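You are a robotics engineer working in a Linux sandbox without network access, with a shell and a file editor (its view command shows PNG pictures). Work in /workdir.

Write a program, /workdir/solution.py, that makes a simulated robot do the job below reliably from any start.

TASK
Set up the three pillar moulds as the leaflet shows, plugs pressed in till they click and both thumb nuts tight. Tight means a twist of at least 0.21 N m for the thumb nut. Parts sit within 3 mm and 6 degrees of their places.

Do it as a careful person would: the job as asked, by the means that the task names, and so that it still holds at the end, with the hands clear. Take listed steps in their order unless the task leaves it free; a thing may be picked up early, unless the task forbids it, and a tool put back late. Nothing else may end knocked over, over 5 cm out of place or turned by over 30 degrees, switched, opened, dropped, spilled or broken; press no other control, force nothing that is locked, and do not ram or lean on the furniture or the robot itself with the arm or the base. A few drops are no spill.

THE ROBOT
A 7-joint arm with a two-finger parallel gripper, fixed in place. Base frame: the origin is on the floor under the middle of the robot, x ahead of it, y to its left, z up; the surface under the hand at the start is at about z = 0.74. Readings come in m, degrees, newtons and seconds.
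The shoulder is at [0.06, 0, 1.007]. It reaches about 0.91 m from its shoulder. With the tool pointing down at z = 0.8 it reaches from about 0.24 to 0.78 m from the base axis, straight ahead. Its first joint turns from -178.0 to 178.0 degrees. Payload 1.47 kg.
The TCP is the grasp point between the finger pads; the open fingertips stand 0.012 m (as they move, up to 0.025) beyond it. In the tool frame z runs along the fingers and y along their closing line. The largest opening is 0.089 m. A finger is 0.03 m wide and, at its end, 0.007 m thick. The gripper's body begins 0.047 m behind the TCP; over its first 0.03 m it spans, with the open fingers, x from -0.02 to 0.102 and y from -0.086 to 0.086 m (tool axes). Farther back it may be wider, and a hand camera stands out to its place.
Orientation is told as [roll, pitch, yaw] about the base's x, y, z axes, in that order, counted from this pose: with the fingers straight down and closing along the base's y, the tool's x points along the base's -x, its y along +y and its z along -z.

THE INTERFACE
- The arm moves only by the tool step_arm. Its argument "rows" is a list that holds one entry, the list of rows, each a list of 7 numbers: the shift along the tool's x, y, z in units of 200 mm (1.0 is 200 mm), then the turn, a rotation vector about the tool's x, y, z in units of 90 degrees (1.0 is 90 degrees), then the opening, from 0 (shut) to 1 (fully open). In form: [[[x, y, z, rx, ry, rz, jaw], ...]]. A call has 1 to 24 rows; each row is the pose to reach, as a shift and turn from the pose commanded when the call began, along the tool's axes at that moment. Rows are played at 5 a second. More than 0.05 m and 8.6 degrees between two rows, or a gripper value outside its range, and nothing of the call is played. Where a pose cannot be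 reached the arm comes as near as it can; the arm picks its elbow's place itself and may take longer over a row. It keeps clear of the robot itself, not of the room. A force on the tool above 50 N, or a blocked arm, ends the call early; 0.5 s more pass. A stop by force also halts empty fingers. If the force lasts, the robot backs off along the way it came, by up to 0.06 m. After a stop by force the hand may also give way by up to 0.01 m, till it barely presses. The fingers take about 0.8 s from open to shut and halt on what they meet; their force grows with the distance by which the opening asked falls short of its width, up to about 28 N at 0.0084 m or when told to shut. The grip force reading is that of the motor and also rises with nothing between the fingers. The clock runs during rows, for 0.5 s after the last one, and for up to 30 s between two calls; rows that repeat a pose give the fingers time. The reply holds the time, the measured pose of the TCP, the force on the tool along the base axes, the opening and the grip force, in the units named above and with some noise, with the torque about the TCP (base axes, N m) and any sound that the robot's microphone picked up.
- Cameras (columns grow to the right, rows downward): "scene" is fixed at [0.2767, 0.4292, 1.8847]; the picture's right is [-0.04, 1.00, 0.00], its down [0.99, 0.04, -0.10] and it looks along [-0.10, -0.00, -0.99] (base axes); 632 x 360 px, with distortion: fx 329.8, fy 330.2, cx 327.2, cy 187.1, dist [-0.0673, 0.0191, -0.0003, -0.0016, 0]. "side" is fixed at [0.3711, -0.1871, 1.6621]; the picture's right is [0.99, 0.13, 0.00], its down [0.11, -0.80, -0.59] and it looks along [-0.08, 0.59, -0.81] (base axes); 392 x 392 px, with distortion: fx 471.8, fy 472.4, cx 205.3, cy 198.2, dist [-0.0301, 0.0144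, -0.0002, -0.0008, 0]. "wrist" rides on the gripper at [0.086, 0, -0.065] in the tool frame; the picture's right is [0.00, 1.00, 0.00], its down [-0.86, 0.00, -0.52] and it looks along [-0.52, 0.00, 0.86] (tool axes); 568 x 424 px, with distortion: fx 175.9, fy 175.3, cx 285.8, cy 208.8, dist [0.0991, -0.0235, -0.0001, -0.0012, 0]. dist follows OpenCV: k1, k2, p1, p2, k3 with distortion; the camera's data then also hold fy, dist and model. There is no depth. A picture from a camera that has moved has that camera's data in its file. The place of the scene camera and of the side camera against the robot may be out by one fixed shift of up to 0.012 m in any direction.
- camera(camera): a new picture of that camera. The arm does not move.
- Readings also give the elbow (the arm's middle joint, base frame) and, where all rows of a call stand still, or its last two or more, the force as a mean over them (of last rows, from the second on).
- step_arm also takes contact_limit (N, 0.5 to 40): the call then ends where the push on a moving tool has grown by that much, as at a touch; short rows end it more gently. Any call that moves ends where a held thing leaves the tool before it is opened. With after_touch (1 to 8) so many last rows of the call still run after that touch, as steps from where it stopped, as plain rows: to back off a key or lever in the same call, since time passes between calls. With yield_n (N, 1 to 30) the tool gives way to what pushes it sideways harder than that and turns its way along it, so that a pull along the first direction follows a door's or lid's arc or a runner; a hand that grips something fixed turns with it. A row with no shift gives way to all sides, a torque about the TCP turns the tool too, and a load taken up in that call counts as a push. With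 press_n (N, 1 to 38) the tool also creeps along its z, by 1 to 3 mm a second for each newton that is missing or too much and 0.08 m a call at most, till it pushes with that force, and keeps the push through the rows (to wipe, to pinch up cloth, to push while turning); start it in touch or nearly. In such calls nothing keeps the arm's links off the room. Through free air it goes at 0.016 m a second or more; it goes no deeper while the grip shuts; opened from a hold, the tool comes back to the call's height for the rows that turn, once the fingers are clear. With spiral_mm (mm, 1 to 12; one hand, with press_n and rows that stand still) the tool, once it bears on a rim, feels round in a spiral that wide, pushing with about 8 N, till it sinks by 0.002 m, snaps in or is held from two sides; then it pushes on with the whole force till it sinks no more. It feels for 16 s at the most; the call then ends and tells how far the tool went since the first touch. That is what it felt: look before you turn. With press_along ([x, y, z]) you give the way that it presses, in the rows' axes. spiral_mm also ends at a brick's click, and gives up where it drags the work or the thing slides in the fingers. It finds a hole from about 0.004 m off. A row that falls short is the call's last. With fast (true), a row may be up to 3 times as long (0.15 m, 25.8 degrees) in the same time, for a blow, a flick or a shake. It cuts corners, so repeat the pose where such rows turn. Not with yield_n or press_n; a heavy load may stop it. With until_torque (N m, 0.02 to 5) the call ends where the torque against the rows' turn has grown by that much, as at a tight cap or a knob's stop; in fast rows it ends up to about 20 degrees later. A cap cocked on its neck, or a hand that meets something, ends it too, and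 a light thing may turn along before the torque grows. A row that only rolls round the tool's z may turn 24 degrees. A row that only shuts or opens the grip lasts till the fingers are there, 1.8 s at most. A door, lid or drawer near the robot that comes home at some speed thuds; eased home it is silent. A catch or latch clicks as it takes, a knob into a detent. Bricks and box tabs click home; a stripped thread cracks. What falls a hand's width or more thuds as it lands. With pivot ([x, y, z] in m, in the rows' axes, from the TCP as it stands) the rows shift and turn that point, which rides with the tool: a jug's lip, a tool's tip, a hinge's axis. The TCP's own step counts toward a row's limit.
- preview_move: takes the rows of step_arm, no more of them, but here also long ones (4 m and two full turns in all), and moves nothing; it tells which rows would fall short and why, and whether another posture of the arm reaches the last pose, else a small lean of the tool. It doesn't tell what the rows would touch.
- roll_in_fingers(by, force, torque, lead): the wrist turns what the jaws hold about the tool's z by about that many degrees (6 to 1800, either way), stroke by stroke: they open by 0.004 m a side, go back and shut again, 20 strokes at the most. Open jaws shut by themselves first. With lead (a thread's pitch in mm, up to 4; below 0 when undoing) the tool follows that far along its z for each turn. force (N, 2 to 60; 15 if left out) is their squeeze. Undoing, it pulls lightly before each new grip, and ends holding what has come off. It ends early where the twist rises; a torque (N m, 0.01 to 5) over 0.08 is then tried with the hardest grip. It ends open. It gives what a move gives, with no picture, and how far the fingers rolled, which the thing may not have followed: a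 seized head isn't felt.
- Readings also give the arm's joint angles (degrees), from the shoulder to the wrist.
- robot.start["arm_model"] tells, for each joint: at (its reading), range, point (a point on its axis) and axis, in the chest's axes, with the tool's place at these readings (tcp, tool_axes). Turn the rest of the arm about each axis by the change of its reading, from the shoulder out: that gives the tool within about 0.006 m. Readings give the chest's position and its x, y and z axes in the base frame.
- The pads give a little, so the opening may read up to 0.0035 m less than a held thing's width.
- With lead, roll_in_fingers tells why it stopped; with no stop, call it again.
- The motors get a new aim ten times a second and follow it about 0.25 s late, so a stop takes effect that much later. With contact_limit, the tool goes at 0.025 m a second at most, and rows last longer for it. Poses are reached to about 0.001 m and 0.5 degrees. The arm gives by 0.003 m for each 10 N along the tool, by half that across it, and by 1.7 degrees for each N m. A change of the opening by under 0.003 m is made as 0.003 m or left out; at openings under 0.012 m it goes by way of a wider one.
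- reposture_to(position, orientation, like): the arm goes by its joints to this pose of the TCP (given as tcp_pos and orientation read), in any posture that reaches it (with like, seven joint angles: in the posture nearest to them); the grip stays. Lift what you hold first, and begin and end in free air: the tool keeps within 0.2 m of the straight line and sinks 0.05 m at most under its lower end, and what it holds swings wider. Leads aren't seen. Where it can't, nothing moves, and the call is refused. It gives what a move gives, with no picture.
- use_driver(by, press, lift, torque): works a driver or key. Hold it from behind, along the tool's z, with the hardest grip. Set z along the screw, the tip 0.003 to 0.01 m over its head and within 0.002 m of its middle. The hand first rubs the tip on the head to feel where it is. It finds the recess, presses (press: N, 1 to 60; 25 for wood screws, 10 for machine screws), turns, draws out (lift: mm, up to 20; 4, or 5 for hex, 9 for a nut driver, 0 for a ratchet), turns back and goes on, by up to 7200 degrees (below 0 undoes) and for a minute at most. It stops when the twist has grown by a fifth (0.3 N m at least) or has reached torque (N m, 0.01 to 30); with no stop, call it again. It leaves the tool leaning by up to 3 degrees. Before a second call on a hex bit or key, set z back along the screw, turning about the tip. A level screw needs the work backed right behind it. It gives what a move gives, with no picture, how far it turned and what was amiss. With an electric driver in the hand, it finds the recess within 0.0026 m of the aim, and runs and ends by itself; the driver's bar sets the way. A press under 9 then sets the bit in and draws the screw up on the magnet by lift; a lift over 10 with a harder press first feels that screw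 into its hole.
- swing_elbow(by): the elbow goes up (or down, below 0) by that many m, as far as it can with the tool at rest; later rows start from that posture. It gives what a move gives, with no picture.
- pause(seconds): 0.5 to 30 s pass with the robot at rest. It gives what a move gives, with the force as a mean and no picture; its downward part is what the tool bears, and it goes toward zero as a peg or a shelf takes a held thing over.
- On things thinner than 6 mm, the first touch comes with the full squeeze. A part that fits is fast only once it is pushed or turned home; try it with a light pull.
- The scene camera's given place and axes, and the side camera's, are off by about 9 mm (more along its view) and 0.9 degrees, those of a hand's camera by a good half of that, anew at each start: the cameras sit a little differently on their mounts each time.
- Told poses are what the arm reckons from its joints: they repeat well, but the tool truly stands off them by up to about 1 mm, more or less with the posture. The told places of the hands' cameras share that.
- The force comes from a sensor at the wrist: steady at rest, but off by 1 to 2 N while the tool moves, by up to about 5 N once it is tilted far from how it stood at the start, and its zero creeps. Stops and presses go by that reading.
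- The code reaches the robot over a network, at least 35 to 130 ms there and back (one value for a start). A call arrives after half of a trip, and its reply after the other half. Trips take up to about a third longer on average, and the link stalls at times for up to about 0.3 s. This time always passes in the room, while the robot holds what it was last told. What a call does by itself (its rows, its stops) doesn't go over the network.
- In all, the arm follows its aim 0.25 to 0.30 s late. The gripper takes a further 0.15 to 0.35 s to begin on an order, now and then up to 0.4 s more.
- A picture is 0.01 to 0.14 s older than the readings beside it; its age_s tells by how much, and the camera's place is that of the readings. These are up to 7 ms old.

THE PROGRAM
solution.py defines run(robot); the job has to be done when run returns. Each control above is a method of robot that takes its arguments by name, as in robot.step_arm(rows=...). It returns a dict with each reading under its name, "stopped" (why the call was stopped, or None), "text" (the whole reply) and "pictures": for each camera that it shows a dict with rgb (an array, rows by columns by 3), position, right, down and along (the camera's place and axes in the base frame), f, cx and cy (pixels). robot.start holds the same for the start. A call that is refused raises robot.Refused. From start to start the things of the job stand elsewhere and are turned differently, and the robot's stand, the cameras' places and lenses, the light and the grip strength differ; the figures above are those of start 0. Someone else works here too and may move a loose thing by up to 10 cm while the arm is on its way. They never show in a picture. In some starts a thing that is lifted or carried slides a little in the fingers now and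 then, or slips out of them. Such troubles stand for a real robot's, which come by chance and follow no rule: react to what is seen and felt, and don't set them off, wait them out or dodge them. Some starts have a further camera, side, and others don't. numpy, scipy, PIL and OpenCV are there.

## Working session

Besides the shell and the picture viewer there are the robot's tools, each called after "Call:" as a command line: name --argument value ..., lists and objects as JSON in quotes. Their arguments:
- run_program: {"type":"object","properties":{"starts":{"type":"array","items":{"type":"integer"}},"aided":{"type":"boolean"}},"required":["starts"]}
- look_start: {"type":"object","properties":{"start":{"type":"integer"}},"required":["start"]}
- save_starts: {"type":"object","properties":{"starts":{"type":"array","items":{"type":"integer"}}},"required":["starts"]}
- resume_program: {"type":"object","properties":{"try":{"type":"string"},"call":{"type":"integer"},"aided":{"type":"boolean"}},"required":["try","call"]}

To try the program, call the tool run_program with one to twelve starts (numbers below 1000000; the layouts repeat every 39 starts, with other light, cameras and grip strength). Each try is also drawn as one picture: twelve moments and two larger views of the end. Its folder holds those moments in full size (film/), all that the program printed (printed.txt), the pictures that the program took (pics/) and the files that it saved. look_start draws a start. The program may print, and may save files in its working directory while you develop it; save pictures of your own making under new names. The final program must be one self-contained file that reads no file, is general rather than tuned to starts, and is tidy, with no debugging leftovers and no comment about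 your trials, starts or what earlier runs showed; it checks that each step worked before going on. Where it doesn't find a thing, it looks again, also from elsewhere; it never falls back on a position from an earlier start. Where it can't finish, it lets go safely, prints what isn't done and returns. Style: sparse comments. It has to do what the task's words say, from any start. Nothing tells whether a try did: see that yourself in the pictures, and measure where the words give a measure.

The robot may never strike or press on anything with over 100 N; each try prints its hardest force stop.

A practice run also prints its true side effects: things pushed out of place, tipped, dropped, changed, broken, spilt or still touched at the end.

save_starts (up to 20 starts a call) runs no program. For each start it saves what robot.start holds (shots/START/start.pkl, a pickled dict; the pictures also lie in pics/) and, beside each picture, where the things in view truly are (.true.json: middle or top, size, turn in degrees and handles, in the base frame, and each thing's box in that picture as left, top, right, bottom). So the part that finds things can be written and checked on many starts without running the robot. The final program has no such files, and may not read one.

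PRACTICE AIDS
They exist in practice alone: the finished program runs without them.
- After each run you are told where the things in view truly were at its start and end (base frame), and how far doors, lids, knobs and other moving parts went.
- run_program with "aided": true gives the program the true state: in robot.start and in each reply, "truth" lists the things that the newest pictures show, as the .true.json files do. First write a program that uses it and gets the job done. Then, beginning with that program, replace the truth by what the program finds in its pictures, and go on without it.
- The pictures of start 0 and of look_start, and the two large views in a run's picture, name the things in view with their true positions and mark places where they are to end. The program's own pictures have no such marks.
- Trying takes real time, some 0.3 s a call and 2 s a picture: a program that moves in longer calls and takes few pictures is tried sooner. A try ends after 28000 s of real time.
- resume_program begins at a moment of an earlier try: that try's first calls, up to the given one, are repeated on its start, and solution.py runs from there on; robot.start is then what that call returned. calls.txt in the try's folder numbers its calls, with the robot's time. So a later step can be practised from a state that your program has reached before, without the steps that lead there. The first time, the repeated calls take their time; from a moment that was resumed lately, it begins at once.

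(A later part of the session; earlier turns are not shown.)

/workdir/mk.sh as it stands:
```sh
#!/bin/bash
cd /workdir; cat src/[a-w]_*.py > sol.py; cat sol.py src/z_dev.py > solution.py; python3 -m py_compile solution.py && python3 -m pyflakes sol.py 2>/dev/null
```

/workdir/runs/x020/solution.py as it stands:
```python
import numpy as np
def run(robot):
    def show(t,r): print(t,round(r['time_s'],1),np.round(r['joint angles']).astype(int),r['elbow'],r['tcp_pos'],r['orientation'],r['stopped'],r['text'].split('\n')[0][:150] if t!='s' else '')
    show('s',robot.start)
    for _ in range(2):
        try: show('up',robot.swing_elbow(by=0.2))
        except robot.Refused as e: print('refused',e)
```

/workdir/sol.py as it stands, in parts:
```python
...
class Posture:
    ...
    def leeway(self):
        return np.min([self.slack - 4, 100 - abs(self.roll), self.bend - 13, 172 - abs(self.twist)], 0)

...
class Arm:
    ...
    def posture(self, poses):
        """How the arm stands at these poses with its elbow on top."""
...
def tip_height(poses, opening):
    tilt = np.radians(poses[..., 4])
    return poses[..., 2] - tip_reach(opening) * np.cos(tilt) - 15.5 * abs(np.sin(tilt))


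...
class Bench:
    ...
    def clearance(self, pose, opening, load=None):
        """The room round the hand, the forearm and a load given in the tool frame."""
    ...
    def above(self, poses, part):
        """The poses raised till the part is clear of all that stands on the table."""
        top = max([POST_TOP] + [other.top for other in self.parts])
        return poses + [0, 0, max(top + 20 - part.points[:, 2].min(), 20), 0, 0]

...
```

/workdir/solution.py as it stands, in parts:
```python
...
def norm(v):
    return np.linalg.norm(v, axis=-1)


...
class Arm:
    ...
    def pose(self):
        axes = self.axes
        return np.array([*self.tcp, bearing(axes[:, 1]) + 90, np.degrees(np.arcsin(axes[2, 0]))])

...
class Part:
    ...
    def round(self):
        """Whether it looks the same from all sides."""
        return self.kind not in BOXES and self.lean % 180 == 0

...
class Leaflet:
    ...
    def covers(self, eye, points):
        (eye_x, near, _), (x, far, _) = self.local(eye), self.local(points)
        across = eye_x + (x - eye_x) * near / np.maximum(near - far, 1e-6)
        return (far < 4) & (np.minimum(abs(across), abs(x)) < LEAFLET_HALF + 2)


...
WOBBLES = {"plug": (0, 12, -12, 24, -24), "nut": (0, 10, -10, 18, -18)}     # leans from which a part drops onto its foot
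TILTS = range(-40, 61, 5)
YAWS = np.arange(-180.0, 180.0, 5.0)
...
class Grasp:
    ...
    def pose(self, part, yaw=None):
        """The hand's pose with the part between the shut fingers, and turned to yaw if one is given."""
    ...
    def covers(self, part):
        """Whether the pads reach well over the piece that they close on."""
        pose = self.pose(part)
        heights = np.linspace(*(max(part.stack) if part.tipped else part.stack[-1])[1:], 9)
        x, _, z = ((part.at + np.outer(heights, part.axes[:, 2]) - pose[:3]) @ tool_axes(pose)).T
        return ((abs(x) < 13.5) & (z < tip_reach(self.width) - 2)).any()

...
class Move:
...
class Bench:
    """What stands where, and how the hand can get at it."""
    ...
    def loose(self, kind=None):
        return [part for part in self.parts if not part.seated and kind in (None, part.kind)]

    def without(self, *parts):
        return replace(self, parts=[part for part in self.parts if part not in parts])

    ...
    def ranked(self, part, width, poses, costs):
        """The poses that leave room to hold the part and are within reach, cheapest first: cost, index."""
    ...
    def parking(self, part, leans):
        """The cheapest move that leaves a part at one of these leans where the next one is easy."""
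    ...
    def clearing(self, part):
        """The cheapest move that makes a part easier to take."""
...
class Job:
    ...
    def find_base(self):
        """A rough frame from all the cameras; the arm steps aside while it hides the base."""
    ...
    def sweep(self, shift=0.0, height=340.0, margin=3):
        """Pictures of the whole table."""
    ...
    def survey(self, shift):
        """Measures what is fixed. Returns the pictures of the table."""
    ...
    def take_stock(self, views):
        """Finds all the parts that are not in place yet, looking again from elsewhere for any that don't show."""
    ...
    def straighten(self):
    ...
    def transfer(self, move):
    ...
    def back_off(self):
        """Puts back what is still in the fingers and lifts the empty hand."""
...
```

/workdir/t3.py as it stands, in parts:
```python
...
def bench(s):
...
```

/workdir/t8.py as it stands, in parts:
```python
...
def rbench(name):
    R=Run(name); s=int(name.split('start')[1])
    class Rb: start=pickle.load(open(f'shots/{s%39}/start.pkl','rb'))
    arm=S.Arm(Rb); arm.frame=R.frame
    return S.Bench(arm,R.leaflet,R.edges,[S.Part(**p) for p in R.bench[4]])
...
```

Call:
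run_program --starts '[229,230,231,232,233,234]' --aided true

```text
start 229: the program ran to its end; ended at 132 s after 76 calls; force stops 0; side effects: md pin1 is still touched; picture: runs/034_start229/film.png
truly, at the start (base frame, m): slim mould tube middle [0.023, 0.609, 0.78], turned -125.0 degrees; wick pin middle [0.397, 0.253, 0.806], turned 143.0 degrees; medium mould tube middle [0.101, 0.52, 0.78], turned -56.0 degrees; wick pin middle [0.429, 0.229, 0.806], turned 143.0 degrees; wide mould tube middle [0.139, 0.603, 0.78], turned -125.0 degrees; wick pin middle [0.46, 0.205, 0.806], turned 143.0 degrees; wick bar middle [0.43, 0.098, 0.747], turned 131.0 degrees; mould plug middle [0.137, 0.382, 0.752], turned 137.0 degrees; mould plug middle [-0.062, 0.649, 0.752], turned -12.0 degrees; mould plug middle [0.245, 0.261, 0.752], turned 80.0 degrees; thumb nut middle [0.501, 0.159, 0.747], turned -163.0 degrees; thumb nut middle [0.553, 0.212, 0.747], turned -112.0 degrees; mould leaflet middle [0.373, 0.444, 0.89], turned -49.0 degrees
truly, at the end (base frame, m): slim mould tube middle [0.023, 0.609, 0.78], turned -125.0 degrees; wick pin middle [0.396, 0.253, 0.806], turned 143.0 degrees; medium mould tube middle [0.101, 0.52, 0.78], turned -56.0 degrees; wick pin middle [0.428, 0.229, 0.806], turned 143.0 degrees; wide mould tube middle [0.139, 0.603, 0.78], turned -125.0 degrees; wick pin middle [0.524, 0.119, 0.745], turned -144.0 degrees; wick bar middle [0.43, 0.098, 0.747], turned 131.0 degrees; mould plug middle [0.068, 0.429, 0.752], turned 149.0 degrees; mould plug middle [-0.062, 0.649, 0.752], turned -12.0 degrees; mould plug middle [0.245, 0.261, 0.752], turned 80.0 degrees; thumb nut middle [0.039, 0.753, 0.747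], turned -35.0 degrees; thumb nut middle [0.553, 0.212, 0.747], turned -112.0 degrees; pin block middle [0.428, 0.23, 0.76], turned -37.0 degrees; mould leaflet middle [0.373, 0.444, 0.89], turned -49.0 degrees
the yellow plug is not where it was
Traceback (most recent call last):
  File "solution.py", line 1849, in run
    try: _run(Spy(robot))
         ~~~~^^^^^^^^^^^^
  File "solution.py", line 1778, in run
    job.work()
    ~~~~~~~~^^
  File "solution.py", line 1870, in _work
    cost = -0.3 * np.minimum(np.repeat(room, len(P) // len(G)), 110) + 8 * rng.random(len(P)) - 0.3 * abs(P[:, 4] - m.grasp.tilt)
                                             ~~~~~~~^^~~~~~~~
ZeroDivisionError: integer division or modulo by zero

t 132 cpu 14

start 230: the program ran to its end; ended at 116 s after 68 calls; force stops 0; side effects: md pin0 is still touched; picture: runs/034_start230/film.png
truly, at the start (base frame, m): slim mould tube middle [0.539, 0.496, 0.78], turned 144.0 degrees; wick pin middle [0.632, -0.085, 0.806], turned 81.0 degrees; medium mould tube middle [0.567, 0.319, 0.78], turned 73.0 degrees; wick pin middle [0.625, -0.124, 0.806], turned 81.0 degrees; wide mould tube middle [0.582, 0.421, 0.78], turned -79.0 degrees; wick pin middle [0.618, -0.164, 0.806], turned 81.0 degrees; wick bar middle [0.514, -0.216, 0.747], turned 84.0 degrees; mould plug middle [0.756, 0.463, 0.752], turned 85.0 degrees; mould plug middle [0.648, 0.162, 0.752], turned -1.0 degrees; mould plug middle [0.682, 0.525, 0.752], turned -85.0 degrees; thumb nut middle [0.76, -0.163, 0.747], turned 179.0 degrees; thumb nut middle [0.682, -0.284, 0.747], turned 41.0 degrees; mould leaflet middle [0.744, 0.1, 0.89], turned -90.0 degrees
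truly, at the end (base frame, m): slim mould tube middle [0.539, 0.496, 0.78], turned 144.0 degrees; wick pin middle [0.632, -0.085, 0.806], turned 81.0 degrees; medium mould tube middle [0.567, 0.319, 0.78], turned 73.0 degrees; wick pin middle [0.625, -0.124, 0.806], turned 81.0 degrees; wide mould tube middle [0.582, 0.421, 0.78], turned -79.0 degrees; wick pin middle [0.618, -0.164, 0.806], turned 81.0 degrees; wick bar middle [0.514, -0.216, 0.747], turned 84.0 degrees; mould plug middle [0.756, 0.463, 0.752], turned 85.0 degrees; mould plug middle [0.654, 0.186, 0.752], turned -2.0 degrees; mould plug middle [0.682, 0.525, 0.752], turned -85.0 degrees; thumb nut middle [0.76, -0.163, 0.747], turned 179.0 degrees; thumb nut middle [0.674, -0.254, 0.754], turned -35.0 degrees; pin block middle [0.626, -0.124, 0.76], turned -99.0 degrees; mould leaflet middle [0.744, 0.1, 0.89], turned -90.0 degrees
there is no clear way for the hand
Traceback (most recent call last):
  File "solution.py", line 1849, in run
    try: _run(Spy(robot))
         ~~~~^^^^^^^^^^^^
  File "solution.py", line 1778, in run
    job.work()
    ~~~~~~~~^^
  File "solution.py", line 1870, in _work
    cost = -0.3 * np.minimum(np.repeat(room, len(P) // len(G)), 110) + 8 * rng.random(len(P)) - 0.3 * abs(P[:, 4] - m.grasp.tilt)
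                                             ~~~~~~~^^~~~~~~~
ZeroDivisionError: integer division or modulo by zero

t 116 cpu 13

start 231: the program ran to its end; ended at 764 s after 279 calls; force stops 0; side effects: none; picture: runs/034_start231/film.png
truly, at the start (base frame, m): slim mould tube middle [0.326, 0.37, 0.78], turned -119.0 degrees; wick pin middle [0.476, 0.18, 0.806], turned 146.0 degrees; medium mould tube middle [0.151, 0.383, 0.78], turned -130.0 degrees; wick pin middle [0.51, 0.158, 0.806], turned 146.0 degrees; wide mould tube middle [-0.087, 0.626, 0.78], turned -51.0 degrees; wick pin middle [0.543, 0.136, 0.806], turned 146.0 degrees; wick bar middle [0.435, 0.077, 0.747], turned -39.0 degrees; mould plug middle [-0.012, 0.53, 0.752], turned 64.0 degrees; mould plug middle [0.056, 0.573, 0.752], turned 162.0 degrees; mould plug middle [0.092, 0.465, 0.752], turned 133.0 degrees; thumb nut middle [0.574, 0.036, 0.747], turned 165.0 degrees; thumb nut middle [0.563, 0.219, 0.747], turned -142.0 degrees; mould leaflet middle [0.388, 0.43, 0.89], turned -45.0 degrees
truly, at the end (base frame, m): slim mould tube middle [0.326, 0.37, 0.78], turned -119.0 degrees; wick pin middle [0.476, 0.18, 0.806], turned 147.0 degrees; medium mould tube middle [0.151, 0.383, 0.78], turned -130.0 degrees; wick pin middle [0.51, 0.158, 0.806], turned 147.0 degrees; wide mould tube middle [-0.087, 0.626, 0.78], turned -51.0 degrees; wick pin middle [0.075, 0.555, 0.745], turned -131.0 degrees; wick bar middle [0.435, 0.077, 0.747], turned -39.0 degrees; mould plug middle [-0.012, 0.53, 0.752], turned 64.0 degrees; mould plug middle [0.596, 0.195, 0.752], turned -115.0 degrees; mould plug middle [0.092, 0.465, 0.752], turned 133.0 degrees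; thumb nut middle [0.574, 0.036, 0.747], turned 165.0 degrees; thumb nut middle [0.086, 0.7, 0.747], turned -55.0 degrees; mould leaflet middle [0.388, 0.43, 0.89], turned -45.0 degrees; blue tape gun middle [-0.382, 0.585, 0.769], turned 55.0 degrees
stock [('red plug', 180), ('pin', 86)] missing []
red plug 180 > -113 = 113; T the red plug is not where it was put
stock [('pin', 86)] missing []
pin 86 fit 30; end [('pin', 86)] [('wick pin', 86)]
Done.
t 764 cpu 177

start 232: the program ran to its end; ended at 155 s after 86 calls; force stops 0; side effects: md pin0 is still touched; picture: runs/034_start232/film.png
truly, at the start (base frame, m): slim mould tube middle [0.25, 0.648, 0.78], turned -53.0 degrees; wick pin middle [0.491, 0.306, 0.806], turned 131.0 degrees; medium mould tube middle [0.191, 0.46, 0.78], turned -8.0 degrees; wick pin middle [0.517, 0.276, 0.806], turned 131.0 degrees; wide mould tube middle [0.115, 0.567, 0.78], turned 133.0 degrees; wick pin middle [0.543, 0.245, 0.806], turned 131.0 degrees; wick bar middle [0.407, 0.262, 0.747], turned 144.0 degrees; mould plug middle [0.211, 0.742, 0.752], turned 46.0 degrees; mould plug middle [0.107, 0.677, 0.752], turned -49.0 degrees; mould plug middle [0.007, 0.729, 0.752], turned 79.0 degrees; thumb nut middle [0.561, 0.173, 0.747], turned -31.0 degrees; thumb nut middle [0.632, 0.212, 0.747], turned 173.0 degrees; mould leaflet middle [0.459, 0.488, 0.89], turned -43.0 degrees
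truly, at the end (base frame, m): slim mould tube middle [0.25, 0.648, 0.78], turned -53.0 degrees; wick pin middle [0.49, 0.305, 0.806], turned 131.0 degrees; medium mould tube middle [0.191, 0.46, 0.78], turned -8.0 degrees; wick pin middle [0.215, 0.704, 0.745], turned 112.0 degrees; wide mould tube middle [0.115, 0.567, 0.78], turned 133.0 degrees; wick pin middle [0.542, 0.244, 0.806], turned 131.0 degrees; wick bar middle [0.407, 0.262, 0.747], turned 144.0 degrees; mould plug middle [0.562, 0.194, 0.752], turned -122.0 degrees; mould plug middle [0.107, 0.677, 0.752], turned -49.0 degrees; mould plug middle [0.007, 0.729, 0.752], turned 79.0 degrees; thumb nut middle [0.15, 0.834, 0.747], turned -167.0 degrees; thumb nut middle [0.632, 0.212, 0.747], turned 173.0 degrees; pin block middle [0.516, 0.276, 0.76], turned -49.0 degrees; mould leaflet middle [0.459, 0.488, 0.89], turned -43.0 degrees
Traceback (most recent call last):
  File "solution.py", line 1849, in run
    try: _run(Spy(robot))
         ~~~~^^^^^^^^^^^^
  File "solution.py", line 1778, in run
    job.work()
    ~~~~~~~~^^
  File "solution.py", line 1870, in _work
    cost = -0.3 * np.minimum(np.repeat(room, len(P) // len(G)), 110) + 8 * rng.random(len(P)) - 0.3 * abs(P[:, 4] - m.grasp.tilt)
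                                             ~~~~~~~^^~~~~~~~
ZeroDivisionError: integer division or modulo by zero

t 155 cpu 17

start 233: the program ran to its end; ended at 145 s after 86 calls; force stops 0; side effects: md pin1 is still touched; picture: runs/034_start233/film.png
truly, at the start (base frame, m): slim mould tube middle [0.248, 0.285, 0.78], turned -15.0 degrees; wick pin middle [0.415, 0.183, 0.806], turned 117.0 degrees; medium mould tube middle [0.148, 0.598, 0.78], turned -159.0 degrees; wick pin middle [0.433, 0.147, 0.806], turned 117.0 degrees; wide mould tube middle [0.094, 0.714, 0.78], turned -138.0 degrees; wick pin middle [0.451, 0.111, 0.806], turned 117.0 degrees; wick bar middle [0.641, 0.059, 0.747], turned 91.0 degrees; mould plug middle [0.135, 0.512, 0.752], turned 142.0 degrees; mould plug middle [0.05, 0.634, 0.752], turned 151.0 degrees; mould plug middle [0.096, 0.418, 0.752], turned -16.0 degrees; thumb nut middle [0.447, 0.26, 0.747], turned -6.0 degrees; thumb nut middle [0.565, 0.199, 0.747], turned 159.0 degrees; mould leaflet middle [0.405, 0.441, 0.89], turned -45.0 degrees; pin block middle [0.433, 0.148, 0.76], turned -63.0 degrees
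truly, at the end (base frame, m): slim mould tube middle [0.248, 0.285, 0.78], turned -15.0 degrees; wick pin middle [0.415, 0.182, 0.806], turned 117.0 degrees; medium mould tube middle [0.149, 0.6, 0.78], turned -158.0 degrees; wick pin middle [0.433, 0.147, 0.806], turned 117.0 degrees; wide mould tube middle [0.094, 0.714, 0.78], turned -138.0 degrees; wick pin middle [0.459, 0.225, 0.745], turned 52.0 degrees; wick bar middle [0.641, 0.059, 0.747], turned 91.0 degrees; mould plug middle [0.136, 0.509, 0.753], turned 140.0 degrees; mould plug middle [0.05, 0.634, 0.752], turned 151.0 degrees; mould plug middle [0.144, 0.55, 0.753], turned -42.0 degrees; thumb nut middle [0.543, 0.111, 0.747], turned 149.0 degrees; thumb nut middle [0.565, 0.199, 0.747], turned 159.0 degrees; pin block middle [0.433, 0.148, 0.76], turned -63.0 degrees; mould leaflet middle [0.405, 0.441, 0.89], turned -45.0 degrees; corner post middle [0.64, -0.216, 0.81], turned -45.0 degrees
Traceback (most recent call last):
  File "solution.py", line 1849, in run
    try: _run(Spy(robot))
         ~~~~^^^^^^^^^^^^
  File "solution.py", line 1778, in run
    job.work()
    ~~~~~~~~^^
  File "solution.py", line 1870, in _work
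    cost = -0.3 * np.minimum(np.repeat(room, len(P) // len(G)), 110) + 8 * rng.random(len(P)) - 0.3 * abs(P[:, 4] - m.grasp.tilt)
                                             ~~~~~~~^^~~~~~~~
ZeroDivisionError: integer division or modulo by zero

t 145 cpu 17

start 234: the program ran to its end; ended at 123 s after 70 calls; force stops 0; side effects: md pin1 is still touched; picture: runs/034_start234/film.png
truly, at the start (base frame, m): slim mould tube middle [0.183, 0.386, 0.78], turned -164.0 degrees; wick pin middle [0.454, 0.32, 0.806], turned 136.0 degrees; medium mould tube middle [0.14, 0.613, 0.78], turned -107.0 degrees; wick pin middle [0.483, 0.292, 0.806], turned 136.0 degrees; wide mould tube middle [0.049, 0.812, 0.78], turned 61.0 degrees; wick pin middle [0.512, 0.265, 0.806], turned 136.0 degrees; wick bar middle [0.413, 0.237, 0.747], turned -29.0 degrees; mould plug middle [0.283, 0.499, 0.752], turned -29.0 degrees; mould plug middle [-0.003, 0.754, 0.752], turned 158.0 degrees; mould plug middle [0.059, 0.702, 0.752], turned -157.0 degrees; thumb nut middle [0.548, 0.367, 0.747], turned 99.0 degrees; thumb nut middle [0.609, 0.257, 0.747], turned -175.0 degrees; mould leaflet middle [0.354, 0.558, 0.89], turned -46.0 degrees
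truly, at the end (base frame, m): slim mould tube middle [0.183, 0.386, 0.78], turned -164.0 degrees; wick pin middle [0.454, 0.32, 0.806], turned 136.0 degrees; medium mould tube middle [0.152, 0.673, 0.78], turned -128.0 degrees; wick pin middle [0.483, 0.293, 0.806], turned 136.0 degrees; wide mould tube middle [0.049, 0.812, 0.78], turned 61.0 degrees; wick pin middle [0.512, 0.265, 0.806], turned 136.0 degrees; wick bar middle [0.413, 0.237, 0.747], turned -29.0 degrees; mould plug middle [0.283, 0.499, 0.752], turned -29.0 degrees; mould plug middle [-0.003, 0.754, 0.752], turned 158.0 degrees; mould plug middle [0.155, 0.74, 0.752], turned -81.0 degrees; thumb nut middle [0.079, 0.64, 0.747], turned -121.0 degrees; thumb nut middle [0.609, 0.257, 0.747], turned -175.0 degrees; pin block middle [0.483, 0.294, 0.76], turned -44.0 degrees; mould leaflet middle [0.354, 0.558, 0.89], turned -46.0 degrees; corner post middle [0.605, -0.11, 0.81], turned -45.0 degrees
Traceback (most recent call last):
  File "solution.py", line 1849, in run
    try: _run(Spy(robot))
         ~~~~^^^^^^^^^^^^
  File "solution.py", line 1778, in run
    job.work()
    ~~~~~~~~^^
  File "solution.py", line 1870, in _work
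    cost = -0.3 * np.minimum(np.repeat(room, len(P) // len(G)), 110) + 8 * rng.random(len(P)) - 0.3 * abs(P[:, 4] - m.grasp.tilt)
                                             ~~~~~~~^^~~~~~~~
ZeroDivisionError: integer division or modulo by zero

t 123 cpu 15
```

```bash
cd /workdir; cat > src/x_awk.py <<'E'

FORCE = [None]
_grasp_of = grasp_of
def grasp_of(part, turn=0, tilt=0, along=0):
    g = _grasp_of(part, turn, tilt, along); g.along = along; return g
_ranked = Bench.ranked
_grasps = Bench.grasps
_covers = Grasp.covers
def forced(self, part, steepest=180, reach=100, awkward=False):
    if not FORCE[0] or part is not FORCE[0][0]:
        yield from _grasps(self, part, steepest, reach, awkward); return
    yaws = YAWS if part.round else np.array([part.yaw])
    options = [(grasp_of(part, *o), 0.5 * abs(o[1])) for o in FORCE[0][1]]
    options = [o for o in options if part.kind not in WOBBLES or o[0].endwise or o[0].covers(part)]
    poses = np.vstack([g.pose(part, yaws) for g, _ in options]); costs = np.repeat([c for _, c in options], len(yaws))
    for cost, k in itertools.islice(self.without(part).ranked(part, options[0][0].width, poses, costs), 6):
        yield Move(cost, part, yaws[k % len(yaws)], options[k // len(yaws)][0], None)
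Bench.grasps = forced
def _work(self):
    self.arm.frame = self.find_base(); self.take_stock(self.survey(0)); arm, bench = self.arm, self.bench
    P = itertools.product
    def do(name, part, family, leans=None):
        FORCE[0] = family and (part, list(family))
        m = bench.parking(part, leans) if leans else bench.clearing(part)
        FORCE[0] = None
        if not m: print(name, 'no move', end='; '); return part
        if arm.wound: self.straighten()
        try: self.transfer(m)
        except Trouble as t:
            print(name, 'T', t, end='; '); self.back_off(); self.straighten(); self.take_stock(self.sweep()); return None
        p = bench.parts[-1]; print(name, round(m.goal.lean), '=', round(p.lean), 'off %.0f' % norm(p.waist - m.goal.waist), end='; '); return p
    pin = do('lay', bench.loose('pin')[0], None)
    if pin: pin = do('shaft', pin, P((0, 180), [0], (50, 70, 90)))
    if pin: pin = do('pin-end', pin, P((90, -90), (0, 15, 30), [0]))
    nut = do('nut-off', bench.loose('nut')[0], P([0], (0, 10, 30), (-11, 11)))
    if nut: nut = do('nut-lay', nut, None, [90, -90])
    if nut and nut.tipped: nut = do('nut-end', nut, P((90, -90), (0, 15, 30), [0]))
    if nut and nut.tipped: nut = do('nut-off2', nut, P((0, 180), TILTS, (-6, 6)))
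    plug = do('plug-off', bench.loose('plug')[0], P([0], (0, 10, 30), (-11, 11)))
    print()
Job.work = _work
Job.undone = lambda self: []
E
./mk.sh; cat src/x_awk.py >> solution.py
```

```text
(no output)
```

Call:
run_program --starts '[229,230,232,233]' --aided true

```text
start 229: the program ran to its end; ended at 362 s after 148 calls; force stops 0; side effects: none; picture: runs/035_start229/film.png
truly, at the start (base frame, m): slim mould tube middle [0.023, 0.609, 0.78], turned -125.0 degrees; wick pin middle [0.397, 0.253, 0.806], turned 143.0 degrees; medium mould tube middle [0.101, 0.52, 0.78], turned -56.0 degrees; wick pin middle [0.429, 0.229, 0.806], turned 143.0 degrees; wide mould tube middle [0.139, 0.603, 0.78], turned -125.0 degrees; wick pin middle [0.46, 0.205, 0.806], turned 143.0 degrees; wick bar middle [0.43, 0.098, 0.747], turned 131.0 degrees; mould plug middle [0.137, 0.382, 0.752], turned 137.0 degrees; mould plug middle [-0.062, 0.649, 0.752], turned -12.0 degrees; mould plug middle [0.245, 0.261, 0.752], turned 80.0 degrees; thumb nut middle [0.501, 0.159, 0.747], turned -163.0 degrees; thumb nut middle [0.553, 0.212, 0.747], turned -112.0 degrees; mould leaflet middle [0.373, 0.444, 0.89], turned -49.0 degrees
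truly, at the end (base frame, m): slim mould tube middle [0.023, 0.609, 0.78], turned -125.0 degrees; wick pin middle [0.396, 0.253, 0.806], turned 143.0 degrees; medium mould tube middle [0.101, 0.52, 0.78], turned -56.0 degrees; wick pin middle [0.541, 0.141, 0.745], turned -8.0 degrees; wide mould tube middle [0.139, 0.603, 0.78], turned -125.0 degrees; wick pin middle [0.46, 0.205, 0.806], turned 143.0 degrees; wick bar middle [0.43, 0.098, 0.747], turned 131.0 degrees; mould plug middle [0.624, 0.163, 0.752], turned 86.0 degrees; mould plug middle [-0.062, 0.649, 0.752], turned -12.0 degrees; mould plug middle [0.245, 0.261, 0.752], turned 80.0 degrees; thumb nut middle [0.501, 0.159, 0.747], turned -163.0 degrees; thumb nut middle [0.019, 0.513, 0.754], turned 74.0 degrees; pin block middle [0.428, 0.23, 0.76], turned -37.0 degrees; corner post middle [0.605, -0.18, 0.81], turned -45.0 degrees; mould leaflet middle [0.373, 0.444, 0.89], turned -49.0 degrees; corner post middle [0.64, -0.216, 0.81], turned -45.0 degrees
lay 86 = 86 off 4; shaft no move; pin-end 86 = 86 off 1; nut-off 0 = 0 off 0; nut-lay T stopped in row 17: the held thing left the tool; the commanded pose is now the measured one; plug-off 0 = 0 off 0; 
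Done.
t 362 cpu 74

start 230: the program ran to its end; ended at 262 s after 107 calls; force stops 0; side effects: none; picture: runs/035_start230/film.png
truly, at the start (base frame, m): slim mould tube middle [0.539, 0.496, 0.78], turned 144.0 degrees; wick pin middle [0.632, -0.085, 0.806], turned 81.0 degrees; medium mould tube middle [0.567, 0.319, 0.78], turned 73.0 degrees; wick pin middle [0.625, -0.124, 0.806], turned 81.0 degrees; wide mould tube middle [0.582, 0.421, 0.78], turned -79.0 degrees; wick pin middle [0.618, -0.164, 0.806], turned 81.0 degrees; wick bar middle [0.514, -0.216, 0.747], turned 84.0 degrees; mould plug middle [0.756, 0.463, 0.752], turned 85.0 degrees; mould plug middle [0.648, 0.162, 0.752], turned -1.0 degrees; mould plug middle [0.682, 0.525, 0.752], turned -85.0 degrees; thumb nut middle [0.76, -0.163, 0.747], turned 179.0 degrees; thumb nut middle [0.682, -0.284, 0.747], turned 41.0 degrees; mould leaflet middle [0.744, 0.1, 0.89], turned -90.0 degrees
truly, at the end (base frame, m): slim mould tube middle [0.539, 0.496, 0.78], turned 144.0 degrees; wick pin middle [0.632, -0.085, 0.806], turned 81.0 degrees; medium mould tube middle [0.567, 0.319, 0.78], turned 73.0 degrees; wick pin middle [0.625, -0.124, 0.806], turned 81.0 degrees; wide mould tube middle [0.582, 0.421, 0.78], turned -79.0 degrees; wick pin middle [0.618, -0.164, 0.806], turned 81.0 degrees; wick bar middle [0.514, -0.216, 0.747], turned 84.0 degrees; mould plug middle [0.756, 0.463, 0.752], turned 85.0 degrees; mould plug middle [0.648, 0.162, 0.752], turned -1.0 degrees; mould plug middle [0.682, 0.525, 0.752], turned -85.0 degrees; thumb nut middle [0.584, -0.254, 0.747], turned 61.0 degrees; thumb nut middle [0.682, -0.284, 0.747], turned 41.0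 degrees; pin block middle [0.626, -0.124, 0.76], turned -99.0 degrees; corner post middle [0.45, -0.555, 0.81], turned -90.0 degrees; corner post middle [0.45, -0.605, 0.81], turned -90.0 degrees; mould leaflet middle [0.744, 0.1, 0.89], turned -90.0 degrees
lay T the pin is not where it was; nut-off no move; nut-lay 90 = 90 off 36; nut-end no move; nut-off2 18 = 0 off 4; plug-off no move; 
Done.
t 262 cpu 63

start 232: the program ran to its end; ended at 463 s after 194 calls; force stops 0; side effects: none; picture: runs/035_start232/film.png
truly, at the start (base frame, m): slim mould tube middle [0.25, 0.648, 0.78], turned -53.0 degrees; wick pin middle [0.491, 0.306, 0.806], turned 131.0 degrees; medium mould tube middle [0.191, 0.46, 0.78], turned -8.0 degrees; wick pin middle [0.517, 0.276, 0.806], turned 131.0 degrees; wide mould tube middle [0.115, 0.567, 0.78], turned 133.0 degrees; wick pin middle [0.543, 0.245, 0.806], turned 131.0 degrees; wick bar middle [0.407, 0.262, 0.747], turned 144.0 degrees; mould plug middle [0.211, 0.742, 0.752], turned 46.0 degrees; mould plug middle [0.107, 0.677, 0.752], turned -49.0 degrees; mould plug middle [0.007, 0.729, 0.752], turned 79.0 degrees; thumb nut middle [0.561, 0.173, 0.747], turned -31.0 degrees; thumb nut middle [0.632, 0.212, 0.747], turned 173.0 degrees; mould leaflet middle [0.459, 0.488, 0.89], turned -43.0 degrees
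truly, at the end (base frame, m): slim mould tube middle [0.25, 0.648, 0.78], turned -53.0 degrees; wick pin middle [0.491, 0.306, 0.806], turned 130.0 degrees; medium mould tube middle [0.19, 0.46, 0.78], turned -7.0 degrees; wick pin middle [0.517, 0.275, 0.806], turned 130.0 degrees; wide mould tube middle [0.115, 0.567, 0.78], turned 133.0 degrees; wick pin middle [0.256, 0.429, 0.752], turned -33.0 degrees; wick bar middle [0.407, 0.262, 0.747], turned 144.0 degrees; mould plug middle [0.211, 0.742, 0.752], turned 46.0 degrees; mould plug middle [0.107, 0.677, 0.752], turned -49.0 degrees; mould plug middle [0.007, 0.729, 0.752], turned 79.0 degrees; thumb nut middle [0.561, 0.173, 0.747], turned -31.0 degrees; thumb nut middle [0.032, 0.632, 0.754], turned 45.0 degrees; blue tape gun middle [-0.346, 0.692, 0.769], turned 55.0 degrees; mould leaflet middle [0.459, 0.488, 0.89], turned -43.0 degrees
lay T stopped in row 24: the held thing left the tool; the commanded pose is now the measured one; nut-off 0 = 0 off 0; nut-lay 90 = 92 off 10; nut-end no move; nut-off2 90 = 90 off 6; plug-off no move; 
Done.
t 463 cpu 139

start 233: the program ran to its end; ended at 496 s after 201 calls; force stops 0; side effects: none; picture: runs/035_start233/film.png
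truly, at the start (base frame, m): slim mould tube middle [0.248, 0.285, 0.78], turned -15.0 degrees; wick pin middle [0.415, 0.183, 0.806], turned 117.0 degrees; medium mould tube middle [0.148, 0.598, 0.78], turned -159.0 degrees; wick pin middle [0.433, 0.147, 0.806], turned 117.0 degrees; wide mould tube middle [0.094, 0.714, 0.78], turned -138.0 degrees; wick pin middle [0.451, 0.111, 0.806], turned 117.0 degrees; wick bar middle [0.641, 0.059, 0.747], turned 91.0 degrees; mould plug middle [0.135, 0.512, 0.752], turned 142.0 degrees; mould plug middle [0.05, 0.634, 0.752], turned 151.0 degrees; mould plug middle [0.096, 0.418, 0.752], turned -16.0 degrees; thumb nut middle [0.447, 0.26, 0.747], turned -6.0 degrees; thumb nut middle [0.565, 0.199, 0.747], turned 159.0 degrees; mould leaflet middle [0.405, 0.441, 0.89], turned -45.0 degrees; pin block middle [0.433, 0.148, 0.76], turned -63.0 degrees
truly, at the end (base frame, m): slim mould tube middle [0.248, 0.285, 0.78], turned -15.0 degrees; wick pin middle [0.414, 0.182, 0.806], turned 116.0 degrees; medium mould tube middle [0.148, 0.598, 0.78], turned -159.0 degrees; wick pin middle [0.432, 0.146, 0.806], turned 116.0 degrees; wide mould tube middle [0.094, 0.714, 0.78], turned -138.0 degrees; wick pin middle [0.555, 0.11, 0.745], turned -159.0 degrees; wick bar middle [0.641, 0.059, 0.747], turned 91.0 degrees; mould plug middle [0.064, 0.524, 0.752], turned 152.0 degrees; mould plug middle [0.05, 0.634, 0.752], turned 151.0 degrees; mould plug middle [0.096, 0.418, 0.752], turned -16.0 degrees; thumb nut middle [0.44, 0.245, 0.747], turned -145.0 degrees; thumb nut middle [0.565, 0.199, 0.747], turned 159.0 degrees; mould leaflet middle [0.405, 0.441, 0.89], turned -45.0 degrees; blue tape gun middle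 [-0.382, 0.585, 0.769], turned 55.0 degrees
lay 86 = 86 off 6; shaft no move; pin-end 86 = 86 off 1; nut-off 0 = 0 off 0; nut-lay 90 = 90 off 3; nut-end no move; nut-off2 T stopped in row 6: the held thing left the tool; the commanded pose is now the measured one; plug-off 0 = 0 off 0; 
Done.
t 496 cpu 100
```

```bash
cd /workdir; cat > t33.py <<'E'
from t8 import *
from dataclasses import replace
b=rbench('035_start233')
pin=[p for p in b.loose('pin') if p.tipped][0]; print(vars(pin))
o=b.without(pin)
for turn in (0,180):
  for along in (30,50,70,90):
    g=S.grasp_of(pin,turn,0,along); pose=g.pose(pin); P=b.arm.posture([pose,b.above(pose,pin)])
    print(turn,along,pose.round(1),'tip',round(float(S.tip_height(pose,g.width)),1),'clear',round(o.clearance(pose,g.width+12),1),'leeway',P.leeway.round(),g.tilt)
E
python3 t33.py; grep -n "nut-lay\|TROUBLE" runs/035_start2*/trace.txt | cut -c1-150; python3 t16.py 035
```

```text
{'kind': 'pin', 'size': 0, 'at': array([322.56,  77.35,   1.5 ]), 'yaw': np.float64(134.8859905911861), 'lean': np.float64(86.5), 'seated': False}
0 30 [377.1  22.5  26.8 134.9   0. ] tip 2.2 clear 25.0 leeway [22. 43.] -86.5
0 50 [363.1  36.7  25.6 134.9   0. ] tip 1.0 clear 25.0 leeway [22. 43.] -86.5
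0 70 [349.   50.8  25.4 134.9   0. ] tip 0.8 clear 25.0 leeway [22. 44.] -86.5
0 90 [334.9  65.   25.4 134.9   0. ] tip 0.8 clear 12.7 leeway [23. 44.] -86.5
180 30 [377.1  22.5  26.8 314.9   0. ] tip 2.2 clear 25.0 leeway [22. 43.] 86.5
180 50 [363.1  36.7  25.6 314.9   0. ] tip 1.0 clear 25.0 leeway [22. 43.] 86.5
180 70 [349.   50.8  25.4 314.9   0. ] tip 0.8 clear 25.0 leeway [22. 44.] 86.5
180 90 [334.9  65.   25.4 314.9   0. ] tip 0.8 clear 18.0 leeway [23. 44.] 86.5
runs/035_start229/trace.txt:216:      TROUBLE stopped in row 17: the held thing left the tool; the commanded pose is now the measured one
runs/035_start230/trace.txt:75:      TROUBLE the pin is not where it was
runs/035_start232/trace.txt:83:      TROUBLE stopped in row 24: the held thing left the tool; the commanded pose is now the measured one
runs/035_start233/trace.txt:272:      TROUBLE stopped in row 6: the held thing left the tool; the commanded pose is now the measured one
035_start229 100 nut [-296.  -70.   42.   30.   60.] -> [('[47. 12. 14.]', 90)]
035_start232 36 pin [-103.  -50.  133.   29.   25.] -> [('[80. -1. 12.]', 79)]
035_start233 132 nut [258.  42. 148.  15. -30.] -> [('[-69.   7.   7.]', 180)]
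```

```bash
cd /workdir; cat > t33.py <<'E'
from t8 import *
from dataclasses import replace
b=rbench('035_start233')
pin=[p for p in b.loose('pin') if p.tipped][0]
g=S.grasp_of(pin,0,0,50)
orig=S.Bench.grasps
def forced(self,part,*a,**k):
    if part is pin: yield S.Move(0,pin,pin.yaw,g,None)
    else: yield from orig(self,part,*a,**k)
S.Bench.grasps=forced
for n in ('easy','passable'):
    def w(f,n=n):
        def h(self,x):
            r=f(self,x); print(n,bool(r),(x.goal if n=='passable' else x).at.round()); return r
        return h
    setattr(S.Bench,n,w(getattr(S.Bench,n)))
m=b.clearing(pin); print(m)
E
python3 t33.py
```

```text
easy True [372. 104.   2.]
passable True [372. 104.   2.]
Move(cost=0, part=Part(kind='pin', size=0, at=array([322.56,  77.35,   1.5 ]), yaw=np.float64(134.8859905911861), lean=np.float64(86.5), seated=False), yaw=np.float64(134.8859905911861), grasp=Grasp(turn=0, tilt=np.float64(-86.5), offset=array([-49.91,   0.  ,  17.51]), width=2.6), goal=Part(kind='pin', size=0, at=array([371.5 , 104.27,   1.5 ]), yaw=np.float64(105.0), lean=86.5, seated=False))
```

```bash
cd /workdir; grep -n "> transfer\|= recognise" runs/035_start233/trace.txt runs/035_start229/trace.txt | cut -c1-200; cat >> t33.py <<'E'
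S.Bench.grasps=orig
E
```

```text
runs/035_start233/trace.txt:60:> transfer M(pin[290.  -38.1   8.    0. ] y-5 turn0 slant-30 c18 -> pin[ 217.    40.6    1.5 -180.    86.5])
runs/035_start233/trace.txt:104:    = recognise (0.58 pin[211.4  37.    1.5 181.7  86.5])
runs/035_start233/trace.txt:105:> transfer M(pin[211.4  37.    1.5 181.7  86.5] y182 turn-90 slant0 c0 -> pin[323.4  76.5   1.5 135.   86.5])
runs/035_start233/trace.txt:143:    = recognise (0.66 pin[322.3  77.3   1.5 135.1  86.5])
runs/035_start233/trace.txt:144:> transfer M(nut[182.1  64.4   0.    0. ] y-35 turn0 slant0 c8 -> nut[249.3  60.6   0.   75. ])
runs/035_start233/trace.txt:187:> transfer M(nut[249.3  60.6   0.   75. ] y10 turn0 slant-30 c16 -> nut[ 240.    58.1   13.6 -165.    90. ])
runs/035_start233/trace.txt:246:    = recognise (0.78 nut[240.1  61.   13.6 194.8  90. ])
runs/035_start233/trace.txt:253:> transfer M(nut[240.1  61.   13.6 194.8  90. ] y195 turn180 slant60 c16 -> nut[249.3  60.6   0.   15. ])
runs/035_start233/trace.txt:333:    = recognise (0.91 nut[188.3  49.1  15.2   0.  180. ])
runs/035_start233/trace.txt:349:      = recognise (0.27 pin[101.7  48.7   1.3 140.5  78. ])
runs/035_start233/trace.txt:350:      = recognise (0.26 pin[106.2  53.5   1.3 137.1  78. ])
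runs/035_start233/trace.txt:368:      = recognise (0.70 pin[322.6  77.3   1.5 134.9  86.5])
runs/035_start233/trace.txt:369:> transfer M(yellow plug[-216.7   22.5    0.     0. ] y125 turn0 slant0 c0 -> yellow plug[-275.7  -19.4    0.   135. ])
runs/035_start229/trace.txt:60:> transfer M(pin[242.5  28.9   8.    0. ] y5 turn0 slant-30 c18 -> pin[ 242.1  -19.6    1.5 -180.    86.5])
runs/035_start229/trace.txt:104:    = recognise (0.61 pin[238.5 -23.3   1.5 181.9  86.5])
runs/035_start229/trace.txt:105:> transfer M(pin[238.5 -23.3   1.5 181.9  86.5] y182 turn-90 slant0 c0 -> pin[331.5  74.    1.5 150.   86.5])
runs/035_start229/trace.txt:143:    = recognise (0.59 pin[332.1  77.1   1.5 148.7  86.5])
runs/035_start229/trace.txt:144:> transfer M(nut[340.9 106.2   0.    0. ] y-60 turn0 slant0 c1 -> nut[424.4 120.4   0.   45. ])
runs/035_start229/trace.txt:188:> transfer M(nut[424.4 120.4   0.   45. ] y5 turn0 slant-30 c15 -> nut[-267.3  -54.8   13.6   30.    90. ])
runs/035_start229/trace.txt:280:      = recognise (0.80 nut[-242.4  -55.9   15.5   27.8   91.8])
runs/035_start229/trace.txt:281:> transfer M(yellow plug[-73.4 -68.5   0.    0. ] y95 turn0 slant0 c0 -> yellow plug[424.4 120.4   0.   45. ])
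```

```bash
cd /workdir; python3 - <<'E'
s=open('src/x_awk.py').read()
a=s.index("    if pin: pin = do('shaft'"); b=s.index("    print()\n")
s=s[:a]+'''    if pin: pin = do('pin-end', pin, P((90, -90), (0, 15, 30), [0]))
    if pin: pin = do('shaft', pin, P((0, 180), [0], (50,)))
    if pin: pin = do('shaft', pin, P((0, 180), [0], (90,)))
    if pin: pin = do('shaft', pin, P((0, 180), [0], (30,)))
'''+s[b:]
open('src/x_awk.py','w').write(s)
E
./mk.sh; cat src/x_awk.py >> solution.py
```

```text
(no output)
```

Call:
run_program --starts '[229,233]' --aided true

```text
start 229: the program ran to its end; ended at 99 s after 57 calls; force stops 0; side effects: none; picture: runs/036_start229/film.png
truly, at the start (base frame, m): slim mould tube middle [0.023, 0.609, 0.78], turned -125.0 degrees; wick pin middle [0.397, 0.253, 0.806], turned 143.0 degrees; medium mould tube middle [0.101, 0.52, 0.78], turned -56.0 degrees; wick pin middle [0.429, 0.229, 0.806], turned 143.0 degrees; wide mould tube middle [0.139, 0.603, 0.78], turned -125.0 degrees; wick pin middle [0.46, 0.205, 0.806], turned 143.0 degrees; wick bar middle [0.43, 0.098, 0.747], turned 131.0 degrees; mould plug middle [0.137, 0.382, 0.752], turned 137.0 degrees; mould plug middle [-0.062, 0.649, 0.752], turned -12.0 degrees; mould plug middle [0.245, 0.261, 0.752], turned 80.0 degrees; thumb nut middle [0.501, 0.159, 0.747], turned -163.0 degrees; thumb nut middle [0.553, 0.212, 0.747], turned -112.0 degrees; mould leaflet middle [0.373, 0.444, 0.89], turned -49.0 degrees
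truly, at the end (base frame, m): slim mould tube middle [0.023, 0.609, 0.78], turned -125.0 degrees; wick pin middle [0.437, 0.15, 0.745], turned 25.0 degrees; medium mould tube middle [0.101, 0.52, 0.78], turned -56.0 degrees; wick pin middle [0.428, 0.229, 0.806], turned 143.0 degrees; wide mould tube middle [0.139, 0.603, 0.78], turned -125.0 degrees; wick pin middle [0.46, 0.205, 0.806], turned 143.0 degrees; wick bar middle [0.43, 0.098, 0.747], turned 131.0 degrees; mould plug middle [0.137, 0.382, 0.752], turned 137.0 degrees; mould plug middle [-0.062, 0.649, 0.752], turned -12.0 degrees; mould plug middle [0.245, 0.261, 0.752], turned 80.0 degrees; thumb nut middle [0.501, 0.159, 0.747], turned -163.0 degrees; thumb nut middle [0.553, 0.212, 0.747], turned -112.0 degrees; blue tape gun middle [-0.417, 0.621, 0.769], turned 55.0 degrees
lay T stopped in row 15: the held thing left the tool; the commanded pose is now the measured one; 
Done.
t 99 cpu 18

start 233: the program ran to its end; ended at 351 s after 143 calls; force stops 0; side effects: none; picture: runs/036_start233/film.png
truly, at the start (base frame, m): slim mould tube middle [0.248, 0.285, 0.78], turned -15.0 degrees; wick pin middle [0.415, 0.183, 0.806], turned 117.0 degrees; medium mould tube middle [0.148, 0.598, 0.78], turned -159.0 degrees; wick pin middle [0.433, 0.147, 0.806], turned 117.0 degrees; wide mould tube middle [0.094, 0.714, 0.78], turned -138.0 degrees; wick pin middle [0.451, 0.111, 0.806], turned 117.0 degrees; wick bar middle [0.641, 0.059, 0.747], turned 91.0 degrees; mould plug middle [0.135, 0.512, 0.752], turned 142.0 degrees; mould plug middle [0.05, 0.634, 0.752], turned 151.0 degrees; mould plug middle [0.096, 0.418, 0.752], turned -16.0 degrees; thumb nut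 middle [0.447, 0.26, 0.747], turned -6.0 degrees; thumb nut middle [0.565, 0.199, 0.747], turned 159.0 degrees; mould leaflet middle [0.405, 0.441, 0.89], turned -45.0 degrees; pin block middle [0.433, 0.148, 0.76], turned -63.0 degrees
truly, at the end (base frame, m): slim mould tube middle [0.248, 0.285, 0.78], turned -15.0 degrees; wick pin middle [0.415, 0.182, 0.806], turned 116.0 degrees; medium mould tube middle [0.148, 0.598, 0.78], turned -159.0 degrees; wick pin middle [0.432, 0.147, 0.806], turned 116.0 degrees; wide mould tube middle [0.094, 0.714, 0.78], turned -138.0 degrees; wick pin middle [0.578, 0.102, 0.745], turned 171.0 degrees; wick bar middle [0.641, 0.059, 0.747], turned 91.0 degrees; mould plug middle [0.135, 0.512, 0.752], turned 142.0 degrees; mould plug middle [0.05, 0.634, 0.752], turned 151.0 degrees; mould plug middle [0.096, 0.418, 0.752], turned -16.0 degrees; thumb nut middle [0.447, 0.26, 0.747], turned -6.0 degrees; thumb nut middle [0.565, 0.199, 0.747], turned 159.0 degrees; pin block middle [0.433, 0.148, 0.76], turned -64.0 degrees; corner post middle [0.64, -0.216, 0.81], turned -45.0 degrees; corner post middle [0.675, -0.251, 0.81], turned -45.0 degrees; top frame middle [0.53, -0.283, 0.746], turned -42.0 degrees
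lay 86 = 86 off 8; pin-end 86 = 86 off 2; shaft 86 = 86 off 1; shaft 86 = 86 off 1; shaft 86 = 86 off 1; 
Done.
t 351 cpu 49
```

```bash
cd /workdir; ./mk.sh; tail -3 solution.py | cut -c1-100; wc -l sol.py
```

```text
    if b: note('leaflet', b.leaflet, 'edges', b.edges, 'shoulder', job.arm.shoulder, 'mount', job.mo
    pickle.dump((LOG, b and (b.leaflet.at, b.leaflet.yaw, b.edges, None, [vars(p) for p in b.parts])
    print('t %.0f cpu %.0f' % (job.arm.reply['time_s'], time.process_time() - t))
1781 sol.py
```

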